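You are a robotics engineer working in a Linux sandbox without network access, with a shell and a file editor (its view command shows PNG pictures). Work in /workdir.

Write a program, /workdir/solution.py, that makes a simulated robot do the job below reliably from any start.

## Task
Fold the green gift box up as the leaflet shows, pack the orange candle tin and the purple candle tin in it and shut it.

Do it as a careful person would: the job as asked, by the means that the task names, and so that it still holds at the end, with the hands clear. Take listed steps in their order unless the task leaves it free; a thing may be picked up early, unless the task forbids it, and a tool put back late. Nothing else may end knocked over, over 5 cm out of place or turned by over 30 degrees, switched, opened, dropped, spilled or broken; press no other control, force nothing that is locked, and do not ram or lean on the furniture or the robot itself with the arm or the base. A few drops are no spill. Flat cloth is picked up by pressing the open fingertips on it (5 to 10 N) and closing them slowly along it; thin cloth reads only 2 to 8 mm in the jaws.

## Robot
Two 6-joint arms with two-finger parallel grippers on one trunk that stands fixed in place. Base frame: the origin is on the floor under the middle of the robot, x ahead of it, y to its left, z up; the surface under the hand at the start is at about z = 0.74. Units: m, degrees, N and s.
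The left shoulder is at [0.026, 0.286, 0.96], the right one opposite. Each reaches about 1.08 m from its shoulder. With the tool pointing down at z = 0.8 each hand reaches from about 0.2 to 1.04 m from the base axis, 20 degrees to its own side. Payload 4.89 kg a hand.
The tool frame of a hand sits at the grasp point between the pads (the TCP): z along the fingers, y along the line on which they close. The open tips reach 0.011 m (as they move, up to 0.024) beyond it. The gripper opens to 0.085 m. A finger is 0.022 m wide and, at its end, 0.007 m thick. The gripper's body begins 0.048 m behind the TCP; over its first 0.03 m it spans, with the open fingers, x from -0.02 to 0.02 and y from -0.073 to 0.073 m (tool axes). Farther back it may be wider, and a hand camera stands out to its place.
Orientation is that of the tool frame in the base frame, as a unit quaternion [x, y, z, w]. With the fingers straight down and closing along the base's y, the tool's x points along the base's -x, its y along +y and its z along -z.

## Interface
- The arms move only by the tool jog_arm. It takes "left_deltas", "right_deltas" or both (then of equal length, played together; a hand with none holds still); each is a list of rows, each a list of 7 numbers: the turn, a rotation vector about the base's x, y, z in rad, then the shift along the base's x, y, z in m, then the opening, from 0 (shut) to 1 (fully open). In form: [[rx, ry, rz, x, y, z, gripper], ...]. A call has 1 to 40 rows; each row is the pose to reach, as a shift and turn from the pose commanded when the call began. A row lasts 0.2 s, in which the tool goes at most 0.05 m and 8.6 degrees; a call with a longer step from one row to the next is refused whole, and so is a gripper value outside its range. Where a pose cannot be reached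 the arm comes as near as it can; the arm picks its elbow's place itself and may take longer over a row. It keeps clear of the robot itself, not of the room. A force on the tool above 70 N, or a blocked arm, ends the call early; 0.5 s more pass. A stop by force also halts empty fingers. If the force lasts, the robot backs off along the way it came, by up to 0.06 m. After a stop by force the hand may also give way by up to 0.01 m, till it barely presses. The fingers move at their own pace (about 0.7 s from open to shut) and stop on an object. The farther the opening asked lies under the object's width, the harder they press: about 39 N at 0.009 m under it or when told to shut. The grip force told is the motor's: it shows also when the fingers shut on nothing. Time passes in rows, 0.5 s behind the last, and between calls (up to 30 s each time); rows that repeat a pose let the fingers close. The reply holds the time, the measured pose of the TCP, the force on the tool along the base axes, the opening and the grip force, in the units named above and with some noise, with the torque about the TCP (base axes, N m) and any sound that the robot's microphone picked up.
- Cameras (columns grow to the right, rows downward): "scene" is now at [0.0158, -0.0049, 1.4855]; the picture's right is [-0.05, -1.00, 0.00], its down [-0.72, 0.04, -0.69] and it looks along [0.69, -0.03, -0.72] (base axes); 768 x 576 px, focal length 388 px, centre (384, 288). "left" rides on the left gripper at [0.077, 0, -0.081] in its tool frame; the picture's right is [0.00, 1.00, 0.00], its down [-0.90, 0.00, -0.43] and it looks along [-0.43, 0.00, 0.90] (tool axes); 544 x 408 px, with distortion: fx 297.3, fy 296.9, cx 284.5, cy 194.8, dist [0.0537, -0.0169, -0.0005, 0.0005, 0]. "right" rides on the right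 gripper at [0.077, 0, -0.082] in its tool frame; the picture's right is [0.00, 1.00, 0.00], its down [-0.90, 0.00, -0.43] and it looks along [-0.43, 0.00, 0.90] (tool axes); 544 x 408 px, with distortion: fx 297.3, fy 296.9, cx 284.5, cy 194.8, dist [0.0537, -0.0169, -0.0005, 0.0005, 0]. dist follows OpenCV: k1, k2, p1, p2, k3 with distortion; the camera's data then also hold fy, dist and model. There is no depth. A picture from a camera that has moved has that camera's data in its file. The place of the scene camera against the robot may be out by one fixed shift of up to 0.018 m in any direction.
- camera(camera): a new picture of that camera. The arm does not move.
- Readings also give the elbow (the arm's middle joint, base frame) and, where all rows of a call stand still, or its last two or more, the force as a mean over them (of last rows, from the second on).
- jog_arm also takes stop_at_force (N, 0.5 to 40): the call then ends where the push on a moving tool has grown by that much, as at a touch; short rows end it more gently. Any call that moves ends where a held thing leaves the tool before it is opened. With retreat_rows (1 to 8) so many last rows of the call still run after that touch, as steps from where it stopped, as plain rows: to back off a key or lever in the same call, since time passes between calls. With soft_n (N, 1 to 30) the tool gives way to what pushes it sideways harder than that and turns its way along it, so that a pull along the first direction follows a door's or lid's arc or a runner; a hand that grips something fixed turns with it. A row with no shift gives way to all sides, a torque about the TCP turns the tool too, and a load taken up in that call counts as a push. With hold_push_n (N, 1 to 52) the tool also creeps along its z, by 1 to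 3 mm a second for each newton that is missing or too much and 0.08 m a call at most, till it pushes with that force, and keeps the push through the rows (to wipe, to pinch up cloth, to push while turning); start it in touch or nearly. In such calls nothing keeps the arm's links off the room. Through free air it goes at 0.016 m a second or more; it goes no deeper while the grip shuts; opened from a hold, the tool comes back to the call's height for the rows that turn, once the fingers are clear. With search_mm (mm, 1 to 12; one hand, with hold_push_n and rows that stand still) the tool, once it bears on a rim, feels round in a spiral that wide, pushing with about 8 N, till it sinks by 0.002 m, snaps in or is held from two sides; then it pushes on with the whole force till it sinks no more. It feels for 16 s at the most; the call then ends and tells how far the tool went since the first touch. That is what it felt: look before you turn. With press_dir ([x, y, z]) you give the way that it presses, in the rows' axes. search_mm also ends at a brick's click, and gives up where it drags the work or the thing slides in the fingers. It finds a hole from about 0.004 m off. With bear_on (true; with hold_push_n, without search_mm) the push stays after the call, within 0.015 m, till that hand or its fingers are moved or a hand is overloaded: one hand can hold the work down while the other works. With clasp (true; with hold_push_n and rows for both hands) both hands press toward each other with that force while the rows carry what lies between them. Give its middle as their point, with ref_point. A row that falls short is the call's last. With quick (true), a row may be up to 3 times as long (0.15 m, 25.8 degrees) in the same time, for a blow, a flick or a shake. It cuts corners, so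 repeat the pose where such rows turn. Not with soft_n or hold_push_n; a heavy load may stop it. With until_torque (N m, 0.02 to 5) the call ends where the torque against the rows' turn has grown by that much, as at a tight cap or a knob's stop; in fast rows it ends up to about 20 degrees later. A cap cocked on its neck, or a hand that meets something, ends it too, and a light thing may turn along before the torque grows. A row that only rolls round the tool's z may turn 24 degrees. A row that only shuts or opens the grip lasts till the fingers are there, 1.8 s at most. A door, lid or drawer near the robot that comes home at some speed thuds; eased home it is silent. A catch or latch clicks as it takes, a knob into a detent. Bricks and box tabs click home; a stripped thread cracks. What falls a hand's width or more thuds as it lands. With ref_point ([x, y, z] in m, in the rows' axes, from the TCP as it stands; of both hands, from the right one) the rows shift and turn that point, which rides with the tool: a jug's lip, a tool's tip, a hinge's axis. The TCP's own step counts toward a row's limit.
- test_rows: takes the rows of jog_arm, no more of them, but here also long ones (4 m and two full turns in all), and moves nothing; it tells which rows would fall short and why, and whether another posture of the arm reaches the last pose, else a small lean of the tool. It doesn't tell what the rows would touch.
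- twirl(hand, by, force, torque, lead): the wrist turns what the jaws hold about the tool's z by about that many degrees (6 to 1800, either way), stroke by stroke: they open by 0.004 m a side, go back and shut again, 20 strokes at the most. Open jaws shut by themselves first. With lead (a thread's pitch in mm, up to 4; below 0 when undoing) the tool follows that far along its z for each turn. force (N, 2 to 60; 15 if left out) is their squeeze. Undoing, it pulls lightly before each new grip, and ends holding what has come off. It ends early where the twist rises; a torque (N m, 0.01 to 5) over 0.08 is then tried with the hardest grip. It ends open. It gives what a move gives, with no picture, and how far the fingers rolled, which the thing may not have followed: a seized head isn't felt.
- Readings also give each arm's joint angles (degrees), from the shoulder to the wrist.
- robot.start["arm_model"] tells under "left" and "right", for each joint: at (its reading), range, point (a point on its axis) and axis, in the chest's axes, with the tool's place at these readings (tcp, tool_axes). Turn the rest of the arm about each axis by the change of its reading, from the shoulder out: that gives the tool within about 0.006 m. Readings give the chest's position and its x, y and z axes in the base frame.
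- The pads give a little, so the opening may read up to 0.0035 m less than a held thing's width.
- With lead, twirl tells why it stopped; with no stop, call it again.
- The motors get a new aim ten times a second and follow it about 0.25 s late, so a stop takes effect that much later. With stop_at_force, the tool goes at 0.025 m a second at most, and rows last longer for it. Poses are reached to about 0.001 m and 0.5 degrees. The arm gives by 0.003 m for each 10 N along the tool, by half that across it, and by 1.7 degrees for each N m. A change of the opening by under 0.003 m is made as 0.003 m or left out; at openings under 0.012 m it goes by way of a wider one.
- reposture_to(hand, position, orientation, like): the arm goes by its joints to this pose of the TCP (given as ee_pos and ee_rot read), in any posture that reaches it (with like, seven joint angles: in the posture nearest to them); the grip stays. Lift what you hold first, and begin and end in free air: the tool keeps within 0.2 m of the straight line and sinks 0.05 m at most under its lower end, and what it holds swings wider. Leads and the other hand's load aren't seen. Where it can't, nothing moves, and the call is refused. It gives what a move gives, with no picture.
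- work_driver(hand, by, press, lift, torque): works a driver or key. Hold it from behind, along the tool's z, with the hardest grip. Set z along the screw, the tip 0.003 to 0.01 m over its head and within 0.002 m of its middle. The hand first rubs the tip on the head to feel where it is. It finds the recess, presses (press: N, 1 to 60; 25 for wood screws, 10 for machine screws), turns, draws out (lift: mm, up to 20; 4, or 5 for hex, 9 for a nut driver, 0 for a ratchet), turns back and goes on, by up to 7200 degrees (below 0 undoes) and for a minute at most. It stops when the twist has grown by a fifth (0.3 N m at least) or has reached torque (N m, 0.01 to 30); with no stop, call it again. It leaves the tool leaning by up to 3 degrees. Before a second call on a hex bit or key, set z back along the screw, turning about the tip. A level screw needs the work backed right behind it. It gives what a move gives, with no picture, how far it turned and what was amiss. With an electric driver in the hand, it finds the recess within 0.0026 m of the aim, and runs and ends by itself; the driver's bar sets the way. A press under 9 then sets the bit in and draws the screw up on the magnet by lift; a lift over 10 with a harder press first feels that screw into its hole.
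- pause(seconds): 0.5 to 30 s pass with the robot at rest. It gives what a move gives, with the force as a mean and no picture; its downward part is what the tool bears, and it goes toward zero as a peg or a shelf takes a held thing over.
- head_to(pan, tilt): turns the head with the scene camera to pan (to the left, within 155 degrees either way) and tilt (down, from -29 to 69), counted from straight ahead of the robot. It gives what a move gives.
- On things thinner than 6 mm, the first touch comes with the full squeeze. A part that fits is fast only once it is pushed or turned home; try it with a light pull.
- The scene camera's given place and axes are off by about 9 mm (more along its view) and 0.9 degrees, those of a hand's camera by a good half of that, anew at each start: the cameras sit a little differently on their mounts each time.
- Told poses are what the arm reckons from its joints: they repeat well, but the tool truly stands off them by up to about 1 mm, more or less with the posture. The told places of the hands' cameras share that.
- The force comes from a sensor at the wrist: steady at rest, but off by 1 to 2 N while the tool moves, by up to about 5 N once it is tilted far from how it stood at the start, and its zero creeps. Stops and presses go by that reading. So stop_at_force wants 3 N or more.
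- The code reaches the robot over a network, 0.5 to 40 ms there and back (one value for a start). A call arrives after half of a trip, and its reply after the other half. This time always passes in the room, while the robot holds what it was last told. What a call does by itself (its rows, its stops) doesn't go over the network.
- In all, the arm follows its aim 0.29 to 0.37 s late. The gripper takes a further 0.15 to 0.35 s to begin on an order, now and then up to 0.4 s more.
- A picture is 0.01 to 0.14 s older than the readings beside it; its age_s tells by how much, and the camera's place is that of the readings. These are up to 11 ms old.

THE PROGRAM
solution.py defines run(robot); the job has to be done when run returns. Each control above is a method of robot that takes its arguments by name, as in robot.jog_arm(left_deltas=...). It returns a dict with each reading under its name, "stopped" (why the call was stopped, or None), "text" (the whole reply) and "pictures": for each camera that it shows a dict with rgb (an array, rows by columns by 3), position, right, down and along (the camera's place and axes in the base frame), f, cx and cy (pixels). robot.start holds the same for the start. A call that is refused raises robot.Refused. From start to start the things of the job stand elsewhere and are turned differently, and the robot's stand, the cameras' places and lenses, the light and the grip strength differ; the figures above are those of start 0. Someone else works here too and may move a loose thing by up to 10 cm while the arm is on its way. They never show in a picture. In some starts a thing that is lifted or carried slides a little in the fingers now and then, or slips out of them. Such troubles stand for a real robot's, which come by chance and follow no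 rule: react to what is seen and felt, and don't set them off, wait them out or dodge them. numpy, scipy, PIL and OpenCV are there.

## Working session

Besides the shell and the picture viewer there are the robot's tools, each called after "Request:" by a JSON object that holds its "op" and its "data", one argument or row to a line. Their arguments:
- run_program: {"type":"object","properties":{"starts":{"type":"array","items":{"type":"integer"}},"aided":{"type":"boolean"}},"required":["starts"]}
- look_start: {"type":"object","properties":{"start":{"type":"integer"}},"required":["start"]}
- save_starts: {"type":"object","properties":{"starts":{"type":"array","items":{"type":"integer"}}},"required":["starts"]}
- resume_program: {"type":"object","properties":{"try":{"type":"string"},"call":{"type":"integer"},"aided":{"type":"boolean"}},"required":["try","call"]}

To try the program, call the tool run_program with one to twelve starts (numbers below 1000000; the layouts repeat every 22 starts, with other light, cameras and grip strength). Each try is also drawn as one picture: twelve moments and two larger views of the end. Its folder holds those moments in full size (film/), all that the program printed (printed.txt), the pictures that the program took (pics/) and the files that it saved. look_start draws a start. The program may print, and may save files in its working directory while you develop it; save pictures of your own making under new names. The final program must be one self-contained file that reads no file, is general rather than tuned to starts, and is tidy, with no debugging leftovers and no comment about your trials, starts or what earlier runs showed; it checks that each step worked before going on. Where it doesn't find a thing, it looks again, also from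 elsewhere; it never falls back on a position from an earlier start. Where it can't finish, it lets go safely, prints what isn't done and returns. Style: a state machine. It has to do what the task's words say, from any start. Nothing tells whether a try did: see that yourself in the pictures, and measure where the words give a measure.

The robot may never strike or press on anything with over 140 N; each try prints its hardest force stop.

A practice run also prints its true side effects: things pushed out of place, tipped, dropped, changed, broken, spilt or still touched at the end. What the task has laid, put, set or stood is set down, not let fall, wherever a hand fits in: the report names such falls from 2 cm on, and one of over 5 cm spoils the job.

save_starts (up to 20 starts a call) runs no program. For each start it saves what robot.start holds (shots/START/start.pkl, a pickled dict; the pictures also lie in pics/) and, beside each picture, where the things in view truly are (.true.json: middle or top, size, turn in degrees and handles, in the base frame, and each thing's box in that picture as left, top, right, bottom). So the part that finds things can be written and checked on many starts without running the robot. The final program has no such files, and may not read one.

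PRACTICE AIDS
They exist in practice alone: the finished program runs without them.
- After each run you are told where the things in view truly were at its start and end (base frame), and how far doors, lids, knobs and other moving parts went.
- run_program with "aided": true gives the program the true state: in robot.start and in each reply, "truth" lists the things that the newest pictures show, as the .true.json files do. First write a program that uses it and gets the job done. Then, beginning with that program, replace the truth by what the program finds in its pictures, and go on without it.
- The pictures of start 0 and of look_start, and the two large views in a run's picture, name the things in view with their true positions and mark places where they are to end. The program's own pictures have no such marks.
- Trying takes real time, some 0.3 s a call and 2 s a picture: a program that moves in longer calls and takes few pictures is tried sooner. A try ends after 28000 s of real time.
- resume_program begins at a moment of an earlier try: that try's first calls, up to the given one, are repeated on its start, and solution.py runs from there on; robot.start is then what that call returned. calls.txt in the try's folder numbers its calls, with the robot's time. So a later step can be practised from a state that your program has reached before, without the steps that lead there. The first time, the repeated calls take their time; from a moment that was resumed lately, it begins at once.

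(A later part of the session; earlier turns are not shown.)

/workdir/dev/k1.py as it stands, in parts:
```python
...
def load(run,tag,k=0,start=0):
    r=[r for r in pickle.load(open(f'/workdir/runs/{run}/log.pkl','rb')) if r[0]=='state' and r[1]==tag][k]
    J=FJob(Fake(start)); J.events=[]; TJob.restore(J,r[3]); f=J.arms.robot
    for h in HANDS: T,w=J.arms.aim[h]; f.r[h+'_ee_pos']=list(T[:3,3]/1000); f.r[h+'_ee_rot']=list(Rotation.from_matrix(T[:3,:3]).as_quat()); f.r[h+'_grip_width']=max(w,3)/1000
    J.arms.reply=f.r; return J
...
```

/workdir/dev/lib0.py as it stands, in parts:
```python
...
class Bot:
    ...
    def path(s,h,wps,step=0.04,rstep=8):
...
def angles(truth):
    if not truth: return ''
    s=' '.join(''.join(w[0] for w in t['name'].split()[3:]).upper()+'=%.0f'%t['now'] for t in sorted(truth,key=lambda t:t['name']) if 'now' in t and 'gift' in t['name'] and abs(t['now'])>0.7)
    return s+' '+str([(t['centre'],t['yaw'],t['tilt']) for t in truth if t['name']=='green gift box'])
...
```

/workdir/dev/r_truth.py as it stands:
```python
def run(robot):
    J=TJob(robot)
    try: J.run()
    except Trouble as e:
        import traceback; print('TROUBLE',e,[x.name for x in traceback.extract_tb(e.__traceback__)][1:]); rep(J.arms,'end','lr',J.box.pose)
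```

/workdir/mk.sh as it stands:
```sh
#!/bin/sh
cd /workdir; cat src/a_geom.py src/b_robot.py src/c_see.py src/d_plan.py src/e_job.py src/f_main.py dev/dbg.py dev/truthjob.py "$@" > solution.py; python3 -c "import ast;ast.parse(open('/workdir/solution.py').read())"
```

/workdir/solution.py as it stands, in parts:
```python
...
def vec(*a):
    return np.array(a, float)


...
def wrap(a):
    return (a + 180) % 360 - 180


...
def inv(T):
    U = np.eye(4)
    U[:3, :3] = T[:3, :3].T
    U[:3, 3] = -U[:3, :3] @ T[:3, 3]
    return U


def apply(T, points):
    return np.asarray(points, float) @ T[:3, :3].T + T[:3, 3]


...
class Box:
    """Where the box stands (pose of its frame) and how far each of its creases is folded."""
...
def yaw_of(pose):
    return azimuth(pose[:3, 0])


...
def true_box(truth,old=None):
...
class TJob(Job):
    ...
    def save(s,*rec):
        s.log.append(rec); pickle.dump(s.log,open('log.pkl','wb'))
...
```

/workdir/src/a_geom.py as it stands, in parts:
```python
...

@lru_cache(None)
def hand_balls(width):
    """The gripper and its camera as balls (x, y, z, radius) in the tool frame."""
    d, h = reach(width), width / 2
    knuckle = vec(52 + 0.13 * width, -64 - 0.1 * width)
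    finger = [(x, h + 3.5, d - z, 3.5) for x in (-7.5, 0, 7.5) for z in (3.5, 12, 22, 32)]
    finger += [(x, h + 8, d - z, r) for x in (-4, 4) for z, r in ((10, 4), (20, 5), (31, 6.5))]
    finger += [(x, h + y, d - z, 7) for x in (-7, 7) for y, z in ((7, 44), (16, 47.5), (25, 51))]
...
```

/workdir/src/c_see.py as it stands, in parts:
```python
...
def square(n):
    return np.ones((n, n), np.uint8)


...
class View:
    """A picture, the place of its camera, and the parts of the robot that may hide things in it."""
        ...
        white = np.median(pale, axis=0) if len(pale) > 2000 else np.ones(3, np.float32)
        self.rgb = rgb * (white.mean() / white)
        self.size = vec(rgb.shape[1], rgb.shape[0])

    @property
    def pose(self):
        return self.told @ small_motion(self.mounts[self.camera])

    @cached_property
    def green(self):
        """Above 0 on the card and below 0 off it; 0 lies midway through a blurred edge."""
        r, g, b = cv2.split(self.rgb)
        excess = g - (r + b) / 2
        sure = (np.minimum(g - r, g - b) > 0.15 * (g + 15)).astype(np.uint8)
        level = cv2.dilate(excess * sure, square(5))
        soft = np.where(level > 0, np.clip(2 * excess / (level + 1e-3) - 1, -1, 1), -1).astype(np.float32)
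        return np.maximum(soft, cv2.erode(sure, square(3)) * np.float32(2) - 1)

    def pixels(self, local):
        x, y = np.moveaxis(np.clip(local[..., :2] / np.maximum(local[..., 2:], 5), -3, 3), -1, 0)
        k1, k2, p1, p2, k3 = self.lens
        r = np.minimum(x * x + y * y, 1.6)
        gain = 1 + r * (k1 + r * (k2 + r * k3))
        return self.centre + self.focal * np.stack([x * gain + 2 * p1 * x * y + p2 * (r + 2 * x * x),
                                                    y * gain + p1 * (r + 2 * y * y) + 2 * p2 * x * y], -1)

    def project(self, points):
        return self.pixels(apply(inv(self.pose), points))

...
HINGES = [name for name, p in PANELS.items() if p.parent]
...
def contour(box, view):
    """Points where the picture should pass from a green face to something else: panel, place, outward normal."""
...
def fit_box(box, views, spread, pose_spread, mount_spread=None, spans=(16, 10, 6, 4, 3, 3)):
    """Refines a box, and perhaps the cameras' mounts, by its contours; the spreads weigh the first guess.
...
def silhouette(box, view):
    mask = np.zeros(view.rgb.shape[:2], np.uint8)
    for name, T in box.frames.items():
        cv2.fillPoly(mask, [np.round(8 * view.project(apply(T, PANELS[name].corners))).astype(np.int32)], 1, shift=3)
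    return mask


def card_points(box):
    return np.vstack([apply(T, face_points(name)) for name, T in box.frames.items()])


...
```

```bash
cd /workdir; cat runs/060_start0/printed.txt | cut -c1-190 | head -62
```

```text
== SIDES after call 172 t 352.6
176 look | back70 front87 beL69 feL83 beR69 @663,0,741 y-90 t0
178 pinch l[-52 102 128] F[-3 -1  0] w3 | back70 front87 beL69 feL83 beR69 @663,0,742 y-90 t0 
182 look | back90 front87 beL69 feL83 lid2 beR69 @661,0,742 y-90 t0
185 ear r[62 25 40] F[ 2 -2  2] w0 | back90 front87 beL69 lid2 beR148 feR83 @660,0,742 y-90 t0 
191 up r[ 93 -14  44] F[ 4 -3  3] w0 | back90 front85 beL69 lid2 beR89 feR89 inR1 outR88 topR1 @659,0,742 y-90 t0 
192 150 r[ 75 -15  31] F[-1 -1  2] w32 | back88 front86 beL69 lid4 beR90 feR90 inR49 wingR-2 outR90 topR98 @658,0,741 y-90 t0 
194 squeezed r[ 83 -14  29] F[-5 -1  3] w20 | back88 front86 beL69 lid3 beR89 feR89 inR77 wingR-2 outR89 topR88 @658,-2,742 y-89 t0 
   >> 195 409.9 heard: click, click back88 front87 beL69 lid3 beR90 feR90 inR100 wingR-2 outR90 topR81 @658,0,742 y-90 t0
195 rocked r[ 86 -14  28] F[0 1 1] w10 | back88 front87 beL69 lid3 beR90 feR90 inR100 wingR-2 outR90 topR81 @658,0,742 y-90 t0 
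196 sunk r[ 85 -14  28] F[ 2 -3 10] w10 | back89 front87 beL69 lid3 beR90 feR90 inR100 wingR-2 outR90 topR81 @658,0,742 y-90 t0 
200 pressed r[ 84 -14  69] F[ 1 -1  2] w0 | back90 front88 beL69 lid2 beR90 feR90 inR89 wingR-2 outR90 topR91 @659,0,742 y-90 t0 stopped in row 12 (rig
208 look | beL69 feL83 lid1 feR90 inR89 wingR-2 outR90 topR90 @659,0,741 y-90 t0
212 look | back90 front88 beL69 feL83 lid1 beR90 inR89 wingR-2 outR90 topR90 @659,0,741 y-90 t0
214 pinch r[ 53  53 137] F[ 1 -2  2] w3 | back90 front88 beL69 feL83 lid1 beR90 inR89 outR90 topR90 @659,-1,742 y-89 t0 
218 look | back90 front88 beL69 feL83 lid2 beR90 inR89 outR90 topR90 @656,-1,742 y-89 t0
221 ear l[-62  26  40] F[-3  0  0] w0 | back90 front88 beL146 feL83 lid2 inR89 topR90 @656,-1,742 y-89 t0 
227 up l[-94 -14  44] F[-4  0  0] w0 | front88 beL89 feL89 inL1 outL86 topL1 lid3 inR89 topR90 @656,-2,742 y-89 t0 
228 150 l[-75 -14  32] F[1 1 2] w32 | back90 front88 beL90 feL90 inL48 wingL-2 outL90 topL99 lid3 topR90 @656,-1,741 y-89 t0 
230 squeezed l[-82 -13  29] F[7 2 4] w20 | back90 front88 beL89 feL89 inL76 wingL-2 outL89 topL89 lid2 topR90 @656,1,742 y-90 t0 
231 rocked l[-85 -14  29] F[0 0 5] w9 | back90 front88 beL90 feL90 inL108 wingL-2 outL90 topL72 lid2 topR90 @656,0,742 y-89 t0 
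232 sunk l[-85 -14  29] F[-1 -3 14] w9 | back90 front88 beL90 feL90 inL108 wingL-2 outL90 topL72 lid3 topR90 @656,0,741 y-89 t0 
   >> 236 494.1 heard: click, click back90 front89 beL90 feL90 inL91 wingL-2 outL90 topL90 lid2 topR90 @656,-1,742 y-89 t0
236 pressed l[-84 -14  69] F[-1  1  3] w0 | back90 front89 beL90 feL90 inL91 wingL-2 outL90 topL90 lid2 topR90 @656,-1,742 y-89 t0 stopped in row 12 (lef
244 look | beL90 feL90 inL91 wingL-2 outL90 topL89 lid1 inR89 outR90 topR90 @657,0,741 y-89 t0
== PACK after call 244 t 503.8
   tin orange left True [813.7 268.9] [-2.3 -0.1]
249 tin l[-267  161    8] F[0 1 1] w55 | back90 front89 inL91 wingL-2 outL90 topL89 lid1 inR89 outR90 topR90 @657,0,741 y-89 t0 
254 look | back90 front89 feL90 inL91 wingL-2 outL90 topL89 lid1 inR89 outR90 topR90 @657,0,741 y-89 t0
256 set l[-13   9  11] F[0 0 1] w55 | back90 front89 feL90 inL91 wingL-2 outL90 topL89 lid1 feR90 inR89 outR90 topR90 @657,0,741 y-89 t0 stopped in row 5 (left
263 look | back90 front89 feL90 inL91 wingL-2 outL90 topL89 lid1 feR90 inR89 outR90 topR90 @657,0,741 y-89 t0
265 steady r[ 94 -20  66] F[ 1 -4 16] w41 | back90 front89 feL90 inL91 outL90 topL89 lid1 inR89 outR90 topR90 @657,0,741 y-89 t0 
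274 look | feL90 inL91 wingL-2 outL90 topL89 lid1 inR89 outR90 topR90 @657,0,741 y-89 t0
   tin purple right True [ 763.9 -332.1] [-1.1 -1.1]
279 tin r[334 101   9] F[ 1 -1  0] w55 | back90 front89 wingL-2 lid1 inR89 outR90 topR90 @657,0,741 y-89 t0 
284 look | back90 front89 inL91 wingL-2 outL90 topL89 lid1 feR90 inR89 outR90 topR90 @657,0,741 y-89 t0
286 set r[17 -8 11] F[ 1 -1  0] w55 | back90 front89 feL90 inL91 outL90 topL89 lid1 feR90 inR89 outR90 topR90 @657,0,741 y-89 t0 stopped in row 5 (righ
293 look | feL90 inL91 wingL-2 outL90 topL89 lid1 feR90 inR89 outR90 topR90 @657,0,741 y-89 t0
== WINGS after call 293 t 576.5
297 look | back90 front89 inL91 wingL-2 outL90 topL89 lid1 inR89 outR90 topR90 @657,0,741 y-89 t0
299 pinch r[ 42  50 202] F[ 2 -2  2] w3 | back90 front89 inL91 wingL-2 outL90 topL89 lid1 inR89 outR90 topR90 @657,0,742 y-89 t0 
302 pinch l[-113   54  128] F[-3  0  0] w3 | back90 feL90 inL91 wingL-1 outL90 topL89 lid1 inR89 outR90 topR90 @657,0,742 y-89 t0 
304 crease l[-48  30 128] F[1 2 6] w3 | back90 front89 feL90 inL91 wingL142 outL90 topL89 lid1 inR89 topR90 @658,0,742 y-89 t0 
314 look | feL90 inL91 wingL84 outL90 topL89 lid1 inR89 outR90 topR90 @658,0,741 y-89 t0
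318 look | back90 front89 inL91 wingL84 outL90 topL89 lid1 beR90 inR89 outR90 topR90 @658,0,741 y-89 t0
320 pinch l[-42  50 202] F[-2  0  0] w3 | back90 front89 inL91 wingL84 outL90 topL89 lid1 beR90 inR89 topR90 @658,0,742 y-89 t0 
323 pinch r[113  52 127] F[ 2 -2  2] w3 | back90 inL91 wingL84 topL89 lid1 beR90 feR90 inR89 outR90 topR90 @658,-1,742 y-89 t0 
325 crease r[ 49  29 128] F[ 5  4 -1] w3 | back90 front90 wingL84 topL89 lid2 beR90 feR90 inR89 wingR142 outR90 topR90 @658,1,742 y-90 t0 
335 look | inL91 wingL84 outL90 topL89 lid1 beR90 feR90 inR89 wingR84 outR90 topR90 @657,0,741 y-89 t0
== TUCK after call 335 t 664.7
339 look | back90 front90 inL91 wingL84 outL90 topL89 lid1 feR90 inR89 wingR84 outR90 topR90 @657,0,741 y-89 t0
341 steady l[-94 -20  66] F[ 0 -2 17] w41 | back90 front90 inL91 wingL84 outL90 topL89 lid1 feR90 inR89 wingR84 topR90 @657,0,742 y-89 t0 
345 look | back90 front90 beL90 feL90 inL91 wingL84 outL90 topL89 lid1 feR90 inR89 wingR84 topR90 @657,0,742 y-89 t0
347 pinch r[ 15  49 198] F[0 0 0] w3 | back90 front90 beL90 feL90 inL91 wingL84 outL90 topL89 lid2 wingR84 topR90 @657,0,742 y-90 t0 
349 crease r[ 15  24 167] F[7 3 5] w3 | back90 front90 beL90 feL90 inL91 wingL84 outL90 topL89 lid3 wingR84 topR90 tuck96 @660,1,742 y-89 t0 
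359 look | beL90 feL90 inL91 wingL84 outL90 topL89 lid2 feR90 inR89 wingR84 outR90 topR90 tuck57 @659,1,741 y-89 t0
== SHUT after call 359 t 707.4
363 look | back90 front90 inL91 wingL84 outL90 topL89 lid2 feR90 inR89 wingR84 outR90 topR90 tuck57 @659,1,741 y-89 t0
365 steady l[-94 -19  66] F[-1 -1 16] w41 | back90 front90 inL91 wingL84 outL90 topL89 lid2 feR90 inR89 wingR84 topR90 tuck57 @659,1,742 y-89 t0 
367 behind r[  0  24 164] F[ 0 -1 -1] w85 | back90 front90 inL91 wingL84 outL90 topL89 lid2 inR89 wingR84 outR90 topR90 tuck57 @659,1,741 y-89 t0 
368 pushed r[  0 -34 136] F[0 0 1] w86 | back91 front90 inL86 wingL88 outL90 topL95 lid42 feR90 inR89 wingR88 topR90 tuck57 @658,0,741 y-90 t0 
369 46,56.8 r[  0 -25 126] F[ 0 -1  0] w60 | back91 front90 inL86 wingL88 outL90 topL95 lid43 feR90 inR89 wingR88 topR90 tuck61 @658,0,741 y-90 t0 
```

View /workdir/runs/060_start0/film.png

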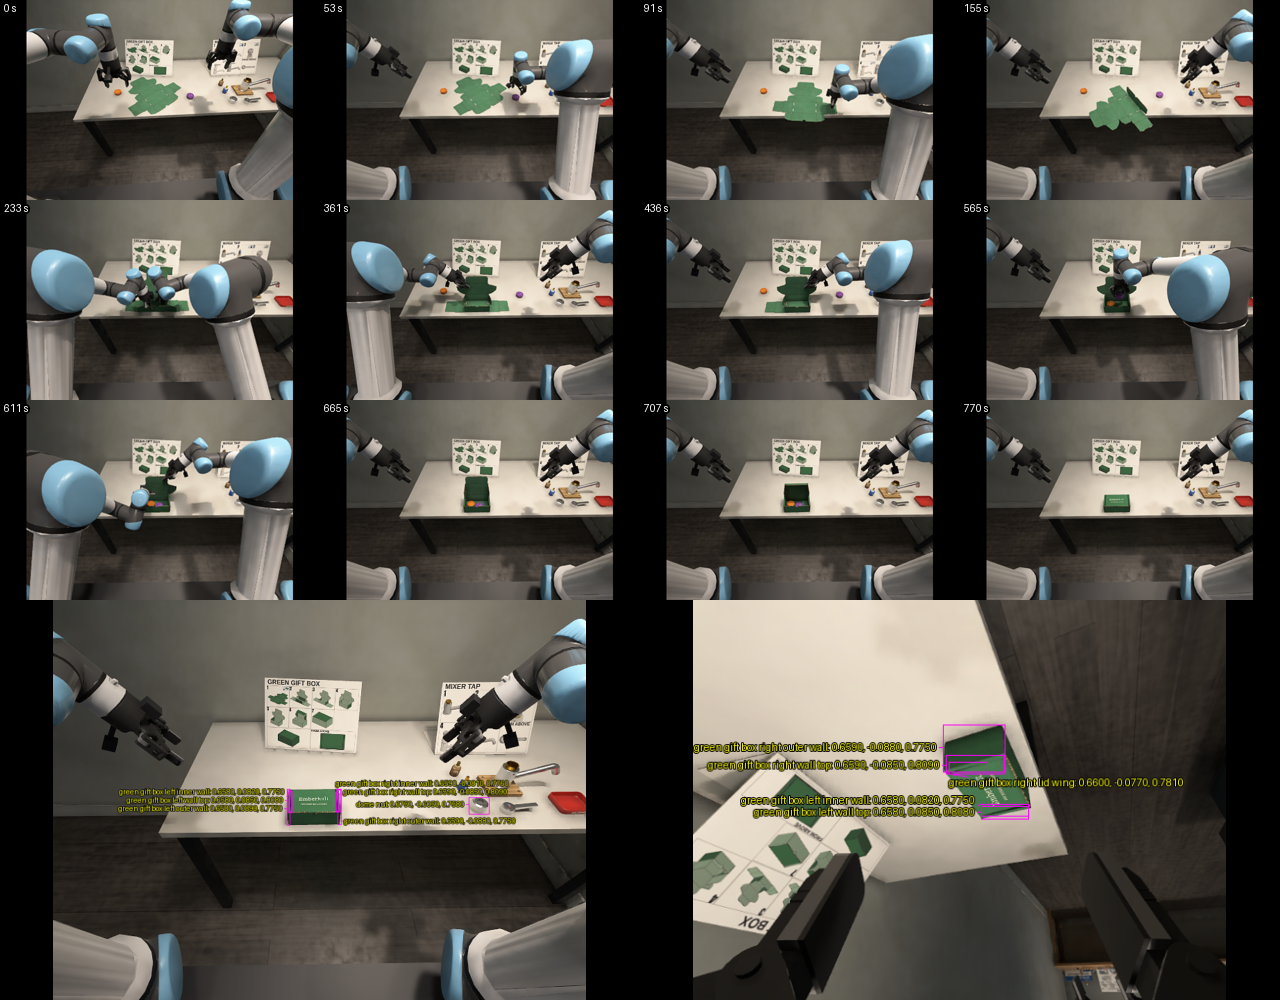

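```bash
cd /workdir; ls runs/060_start0 runs/060_start0/pics | head -20; cat runs/060_start0/pics/$(ls runs/060_start0/pics | grep json | head -1) | head -c 600; echo; python3 - <<'E'
import pickle
L=pickle.load(open('/workdir/runs/060_start0/log.pkl','rb'))
print([ (r[0],r[1] if r[0]=='state' else [v[:2] for v in r[1]]) for r in L][:4])
E
head -5 runs/060_start0/calls.txt; cat dev/t8.py | head -20
```

```text
runs/060_start0:
calls.txt
film
film.png
log.pkl
pics
printed.txt
solution.py

runs/060_start0/pics:
207_right.json
207_right.png
209_scene.json
209_scene.png
210_left.json
210_left.png
211_right.json
211_right.png
215_scene.json
215_scene.png
{"position": [0.5193, -0.4305, 1.1296], "right": [-0.9198, 0.3924, -0.0037], "down": [0.2263, 0.5382, 0.812], "along": [0.3206, 0.7459, -0.5838], "f": 297.3, "cx": 284.5, "cy": 194.8, "fy": 296.9, "dist": [0.0537, -0.0169, -0.0005, 0.0005, 0], "model": "radial", "age_s": 0.047}
[('state', 'SIDES'), ('look', [('scene', 174), ('left', 175), ('right', 176)]), ('look', [('scene', 180), ('left', 181), ('right', 182)]), ('look', [('scene', 206), ('left', 207), ('right', 208)])]
1 1.1 s head_to
2 3.6 s jog_arm
3 5.7 s jog_arm
4 5.7 s camera
5 10.8 s jog_arm
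import sys; sys.path.insert(0,'/workdir')
from solution import *
class A: pass
room=Room(A())
for xe in(575,625):
  room.edge=shift((xe,0,740)); box=Box(shift((xe+62,0,741.45))@turn(Z,-90))
  for lean in(15,25):
   for a in(6,12,18):
    T=held(box.changed(front=a),'front',wall_grip(30,lean,42))[0]; print(xe,'front',lean,a,why(room,'right',backed(T,50),40),'|',why(room,'right',T,40),int(room.clearance('right',T,40)))
  for yaw in(0,15,30):
   for y in(-70,0):
    for lean in(45,55):
      box=Box(shift((xe+50,y,741.45))@turn(Z,yaw),dict(front=85)); b2=box.changed(shift((30,0,0))@box.pose)
      G=ear_grip('back',-1,lean,21,30); T=held(box.changed(back=12),'backearL',G)[0]
      fr=[int(room.score('right',[held(box,'front',g)],skip=('front',))) for g in(wall_grip(30,15,42),wall_grip(40,30,36))]
      print(xe,'back yaw',yaw,'y',y,'lean',lean,int(room.clearance('left',backed(T,50),40)),int(room.clearance('left',T,40)),[int(room.score('left',[held(b2.changed(back=a),'backearL',G)],skip=('backearL',))) for a in(45,90,110,132)],fr,arm_posture('left',T)[0])
box=Box(shift((665,0,741.45))@turn(Z,-90),dict(front=80,back=88,lid=3,outerR=90,topR=80,innerR=70))
for v in(0,-8,-14,-20):
  print(v,[why(room,'right',box.pose@tip_pose((u,v,z),-Z,-Y,w),w,box,('outerR','topR','innerR','frontearR','backearR')).split('table')[1] for u,z,w in((70,45,42),(80,27,20),(84.5,70,0))])
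```

```bash
cd /workdir; cat >> src/c_see.py <<'E'
E
python3 - <<'E'
p='/workdir/src/c_see.py'; s=open(p).read()
s=s.replace('''    def pixels(self, local):''','''    @cached_property
    def evidence(self):
        """1 where the picture is green, -1 where it is not, and 0 where the robot is in the way."""
        image = np.where(self.green > 0, 1, -1).astype(np.int8)
        local = apply(inv(self.pose), self.blockers[:, :3])
        for p, px, radius in zip(local, self.pixels(local), self.blockers[:, 3]):
            if p[2] > 0.5 * np.linalg.norm(p):
                size = 1.1 * radius * self.focal[0] * np.linalg.norm(p) / p[2] ** 2 + 2
                cv2.circle(image, np.round(px).astype(int).tolist(), int(size), 0, -1)
        return image

    def pixels(self, local):''')
open(p,'w').write(s)
E
./mk.sh dev/r_truth.py
cat > dev/looks.py <<'E'
import sys,pickle,json,glob,os,time; sys.path.insert(0,'/workdir')
from solution import *
from PIL import Image
def pic(d,call,cam):
    f=f'{d}/pics/{call:03d}_{cam}'; p=json.load(open(f+'.json')); p['rgb']=np.array(Image.open(f+'.png').convert('RGB')); return p
def looks(run,mounts=None):
    """yields (call, views, guess, doubts, truth, held)"""
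    d=glob.glob(f'/workdir/runs/{run}*')[0]; L=pickle.load(open(d+'/log.pkl','rb')); off=None
    for r in L:
        if r[0]=='survey': mounts=r[3]; off=0
        if r[0]=='state' and mounts is None and r[1]!='SURVEY': mounts=pickle.loads(r[3])[6]
        if r[0]=='look':
            if off is None: off=min(int(os.path.basename(f)[:-10]) for f in glob.glob(d+'/pics/*_scene.png'))-r[1][0][1]
            yield r[1][-1][1],(lambda r=r: [View(c,pic(d,n+off,c),b.astype(float),mounts) for c,n,b in r[1]]),Box(*r[2]),r[3],r[4],r[5]
def truths(run):
    """true boxes, with unseen creases filled from the printed notes"""
    import re
    d=glob.glob(f'/workdir/runs/{run}*')[0]; out={}
    for call,vs,guess,doubts,tr,held in looks(run):
        yield call,vs,guess,doubts,(true_box(tr,guess) if tr else None),held
def draw(views,box,name,zoom=3,others=()):
    tiles=[]
    for v in views:
        px=v.project(card_points(box)); c=(px.min(0)+px.max(0))/2; h=int(max(np.ptp(px,axis=0).max()/2+15,60)); z=500/(2*h)
        M=np.array([[z,0,250-z*c[0]],[0,z,250-z*c[1]]]); im=cv2.warpAffine(np.clip(v.rgb*1.3,0,255).astype(np.uint8),M,(500,500),flags=cv2.INTER_CUBIC)
        for b,col in ((box,(255,0,0)),*[(o,(255,255,0)) for o in others]):
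            _,p,_=contour(b,v)
            for q in v.project(p): cv2.circle(im,tuple(int(x) for x in M@[*q,1]),1,col,-1)
        tiles.append(im)
    Image.fromarray(np.hstack(tiles)).save(name)
E
cat > dev/l1.py <<'E'
from looks import *
def misfit(box,views):
    out=[]
    for v in views:
        m=silhouette(box,v); e=v.evidence
        miss=((cv2.erode(m,square(5))>0)&(e<0)).sum(); extra=(e>0)&(cv2.dilate(m,square(5))==0)
        n,lab=cv2.connectedComponents((e>0).astype(np.uint8)); keep=np.unique(lab[(m>0)&(e>0)])
        extra=(extra&np.isin(lab,keep)).sum(); a=max(1,((m>0)&(e!=0)).sum())
        out.append('%d/%d(%d)'%(100*miss/a,100*extra/a,100*a/max(1,m.sum())))
    return out
for run in sys.argv[1:]:
  print(run)
  for call,vs,guess,doubts,tb,held in truths(run):
    views=vs(); t=time.time()
    spread={h:(12 if h in doubts else 1 if abs(guess.angles[h])<3 else 6) for h in HINGES}
    b,found,sd=fit_box(guess,views,spread,vec(10,10,0.3,0.2,0.2,5))
    print(call,''.join(h[0] for h in held) or '-','%.2f'%found,b.pose[:2,3]-tb.pose[:2,3],'%.1f'%wrap(yaw_of(b.pose)-yaw_of(tb.pose)),*misfit(b,views),*['%s%+.0f(%.0f)'%(h,b.angles[h]-tb.angles[h],sd[h]) for h in tb.seen if abs(b.angles[h]-tb.angles[h])>2.5],'%.1fs'%(time.time()-t))
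E
cd dev; python3 l1.py 059_start0 060
```

```text
059_start0Traceback (most recent call last):
  File "/workdir/dev/l1.py", line 14, in <module>
    views=vs(); t=time.time()
  File "/workdir/dev/looks.py", line 14, in <lambda>
    yield r[1][-1][1],(lambda r=r: [View(c,pic(d,n+off,c),b.astype(float),mounts) for c,n,b in r[1]]),Box(*r[2]),r[3],r[4],r[5]
                                           ~~~^^^^^^^^^^^
  File "/workdir/dev/looks.py", line 5, in pic
    f=f'{d}/pics/{call:03d}_{cam}'; p=json.load(open(f+'.json')); p['rgb']=np.array(Image.open(f+'.png').convert('RGB')); return p
                                                ~~~~^^^^^^^^^^^
FileNotFoundError: [Errno 2] No such file or directory: '/workdir/runs/059_start0/pics/038_scene.json'
```

```bash
cd /workdir; ls runs/059_start0/pics | grep png | head -40 | tr '\n' ' '; echo; grep -n camera runs/059_start0/calls.txt | head -40 | cut -d: -f2 | awk '{printf "%s ",$1}'; echo; sed -n 20,36p runs/059_start0/calls.txt; ls runs/060_start0/pics | grep png | head -20 | tr '\n' ' ';  ls runs/059_start0/pics | grep -c png; grep -c camera runs/059_start0/calls.txt
```

```text
000_left.png 000_right.png 000_scene.png 005_scene.png 008_left.png 010_left.png 013_left.png 015_left.png 018_left.png 021_right.png 023_right.png 026_right.png 028_right.png 031_right.png 034_right.png 049_scene.png 050_left.png 051_right.png 061_scene.png 062_left.png 063_right.png 067_scene.png 068_left.png 069_right.png 078_scene.png 079_left.png 080_right.png 082_scene.png 083_left.png 084_right.png 101_scene.png 102_left.png 103_right.png 105_scene.png 106_left.png 107_right.png 119_scene.png 120_left.png 121_right.png 123_scene.png 
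4 6 8 10 12 14 16 18 20 22 24 26 38 39 40 48 49 50 53 54 55 62 63 64 66 67 68 81 82 83 85 86 87 97 98 99 101 102 103 108 
20 39.0 s camera
21 42.0 s jog_arm
22 42.0 s camera
23 46.2 s jog_arm
24 46.2 s camera
25 52.8 s jog_arm
26 52.8 s camera
27 54.1 s jog_arm
28 55.4 s jog_arm
29 57.0 s jog_arm
30 58.5 s jog_arm
31 59.4 s jog_arm
32 61.2 s jog_arm
33 62.7 s jog_arm
34 64.2 s jog_arm
35 68.5 s jog_arm
36 71.0 s jog_arm
207_right.png 209_scene.png 210_left.png 211_right.png 215_scene.png 216_left.png 217_right.png 244_scene.png 245_left.png 246_right.png 248_scene.png 249_left.png 250_right.png 254_scene.png 255_left.png 256_right.png 282_scene.png 283_left.png 284_right.png 286_left.png 102
99
```

```bash
cd /workdir/dev; python3 - <<'E'
s=open('looks.py').read()
s=s.replace("""def pic(d,call,cam):
    f=f'{d}/pics/{call:03d}_{cam}'; p=""","""@lru_cache(None)
def index(d):
    calls=[int(l.split()[0]) for l in open(d+'/calls.txt') if 'camera' in l]
    files=sorted(glob.glob(d+'/pics/*.png'),key=lambda f:int(os.path.basename(f).split('_')[0]))
    return dict(zip(calls[::-1],[f[:-4] for f in files[::-1]]))
def pic(d,call,cam):
    f=index(d)[call]; assert f.endswith(cam); p=""")
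s=s.replace("            if off is None: off=min(int(os.path.basename(f)[:-10]) for f in glob.glob(d+'/pics/*_scene.png'))-r[1][0][1]\n","").replace("n+off","n")
open('looks.py','w').write(s)
E
python3 l1.py 059_start0 060
```

```text
059_start0
40 - 0.85 [ 1.7 -1.4] 0.2 0/0(89) 1/2(50) 1/0(57) 0.2s
50 - 0.98 [0.4 0.6] -0.3 0/0(100) 0/0(100) 0/0(100) 0.3s
55 - 0.87 [ 0.7 -0.7] -0.1 0/0(100) 1/1(50) 0/0(61) 0.2s
64 - 0.98 [0.  0.6] -0.4 0/0(100) 0/0(100) 0/0(100) 0.3s
68 - 0.98 [ 0.4 -0.6] -0.1 0/0(78) 3/0(100) 0/0(100) 0.4s
83 - 0.90 [-1.5  1.1] -0.6 0/0(100) 0/0(100) 0/0(100) frontearL+10(1) 0.3s
87 - 0.90 [-0.5 -0. ] -0.4 0/0(69) 3/3(98) 0/0(99) 0.3s
99 - 0.94 [ 0.1 -0. ] -0.5 3/0(100) 0/0(100) 0/0(100) 0.3s
103 - 0.87 [-0.  -0.3] -0.2 2/0(96) 1/0(84) 0/0(50) frontearR+10(1) 0.2s
110 l 0.96 [0.9 0. ] 0.3 0/7(76) 2/1(81) 0/0(95) 0.2s
121 l 0.91 [ 1.3 -1.1] 0.2 0/9(68) 2/1(78) 2/0(84) 0.2s
136 - 0.95 [ 1.  -0.2] -0.1 0/6(100) 0/0(100) 0/0(100) frontearL+3(4) frontearR+5(12) 0.3s
140 - 0.91 [0.7 1. ] -0.3 0/6(83) 0/0(99) 2/0(88) frontearL+3(4) 0.3s
146 r 0.94 [0.4 1.1] -0.1 0/7(76) 0/0(95) 2/0(87) frontearL+3(4) 0.3s
157 r 0.90 [0.4 1.2] -0.2 0/7(69) 3/0(83) 2/0(85) frontearL+3(4) 0.2s
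172 - 0.93 [ 0.6 -0.4] 0.0 0/6(100) 0/0(100) 0/0(100) frontearL+5(12) 0.3s
176 - 0.94 [ 0.8 -0.2] -0.0 0/5(100) 8/0(100) 0/0(99) 0.3s
182 l 0.96 [ 0.6 -0.1] -0.2 0/0(96) 11/0(96) 0/0(94) backearL+4(2) 0.3s
205 - 0.82 [ 1.  -0.4] 0.8 1/13(100) 0/0(100) 0/0(100) topR+33(12) innerR+43(12) frontearR+7(6) outerR+42(2) 0.3s
209 - 0.91 [1.5 0. ] 0.4 1/8(99) 3/0(96) 0/0(100) 0.3s
213 - 0.94 [1.3 0.4] 0.3 1/8(100) 7/0(100) 0/0(98) frontearL+3(2) backearR+15(6) 0.3s
219 l 0.97 [1.  0.9] -0.2 2/0(96) 11/0(96) 0/0(92) lid-3(1) frontearL+3(1) backearR-8(6) 0.3s
242 - 0.96 [ 1.6 -0.2] 0.6 0/0(100) 0/0(100) 0/0(100) 0.3s
247 - 0.88 [0.9 1. ] 0.0 0/0(99) 0/0(99) 1/0(100) 0.3s
253 r 0.88 [0.8 1.5] 0.4 0/0(95) 0/0(94) 2/0(99) frontearL-3(3) 0.3s
274 - 0.80 [0.6 0.1] 0.5 0/10(100) 1/22(100) 0/6(100) innerL+89(12) frontearL+8(6) backearL+21(6) outerL+89(2) 0.3s
278 - 0.88 [0.9 0.9] 0.2 0/0(100) 1/0(99) 3/0(100) 0.3s
284 r 0.85 [1.1 0.7] 0.2 0/0(95) 1/0(92) 3/0(99) 0.2s
304 - 0.79 [1.9 0.1] 0.7 0/9(100) 2/22(100) 0/6(100) innerL+89(12) frontearL+10(6) backearL+21(6) outerL+86(2) 0.2s
060
176 - 0.94 [ 0.8 -0. ] -0.1 0/5(100) 8/0(100) 0/0(99) 0.2s
182 l 0.96 [ 0.5 -0. ] -0.3 0/0(96) 11/0(96) 0/0(94) 0.2s
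208 - 0.97 [ 1.9 -0.1] 0.7 0/0(100) 0/0(100) 0/0(100) 0.2s
212 - 0.88 [1.1 0.9] 0.1 0/0(99) 0/0(99) 1/0(100) 0.2s
218 r 0.88 [1.2 1.4] 0.3 0/0(95) 0/0(94) 3/0(99) frontearL-3(3) 0.2s
244 - 0.95 [ 1.9 -0.6] -0.2 0/0(100) 0/0(100) 0/0(100) topL+3(12) 0.2s
254 - 0.75 [0.4 0.1] 0.1 1/0(55) 15/0(75) 2/0(94) 0.2s
263 - 0.80 [0.9 0.3] -0.0 5/0(95) 5/0(100) 4/0(72) 0.2s
274 - 0.96 [ 2.  -0.6] -0.0 5/0(100) 1/0(100) 6/0(100) 0.2s
284 - 0.81 [0.8 0.6] 0.0 13/0(64) 4/0(96) 24/0(77) 0.2s
293 - 0.96 [ 1.8 -0.5] -0.1 8/0(100) 8/0(100) 10/0(100) frontearL-3(4) 0.2s
297 - 0.86 [1.6 0.4] 0.0 8/0(100) 8/0(100) 30/0(100) 0.2s
314 - 0.96 [ 1.6 -0.5] -0.2 9/0(100) 9/0(100) 9/0(100) 0.2s
318 - 0.89 [1.4 0.2] 0.1 9/0(100) 5/0(100) 9/0(100) 0.2s
335 - 0.94 [ 2.4 -0.2] -0.1 9/0(100) 8/0(100) 10/0(100) 0.2s
339 - 0.77 [ 1.6 -0.3] 0.6 9/0(99) 9/0(66) 10/0(98) front+3(4) 0.2s
345 - 0.69 [ 0.4 -0.3] -0.1 9/0(99) 7/0(65) 22/0(95) 0.2s
359 - 0.92 [ 2.5 -0.1] 0.5 13/0(100) 11/0(100) 13/0(100) 0.2s
363 - 0.75 [ 1.6 -0.2] 0.9 13/0(99) 9/0(67) 14/0(96) front+3(4) 0.2s
390 - 0.95 [2.  0.4] 0.2 4/0(100) 1/0(100) 1/0(100) topL-6(6) innerL+5(6) 0.2s
```

```bash
cd /workdir/dev; cat > l2.py <<'E'
from looks import *
run=sys.argv[1]; want=[int(a) for a in sys.argv[2:]]; rows=[]
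for call,vs,guess,doubts,tb,held in truths(run):
    if call in want:
        views=vs(); b=locate(guess,views,doubts) if 'locate' in globals() else fit_box(guess,views,dict.fromkeys(HINGES,4),vec(10,10,.3,.2,.2,5))[0]
        draw(views,b,'/tmp/a.png'); a=np.array(Image.open('/tmp/a.png'))
        for v in views: v.evidence; v.rgb=np.where(v.evidence[...,None]>0,[0,150,0],np.where(v.evidence[...,None]<0,[190,190,190],[60,60,120])).astype(np.float32)
        draw(views,b,'/tmp/a.png'); rows.append(np.hstack([a,cv2.resize(np.array(Image.open('/tmp/a.png')).reshape(500,3,500,3).transpose(1,0,2,3).reshape(1500,500,3),(166,500))]))
Image.fromarray(np.vstack(rows)).save('/workdir/pics/l2.png')
E
python3 l2.py 060 182 284 297
```

```text
(no output)
```

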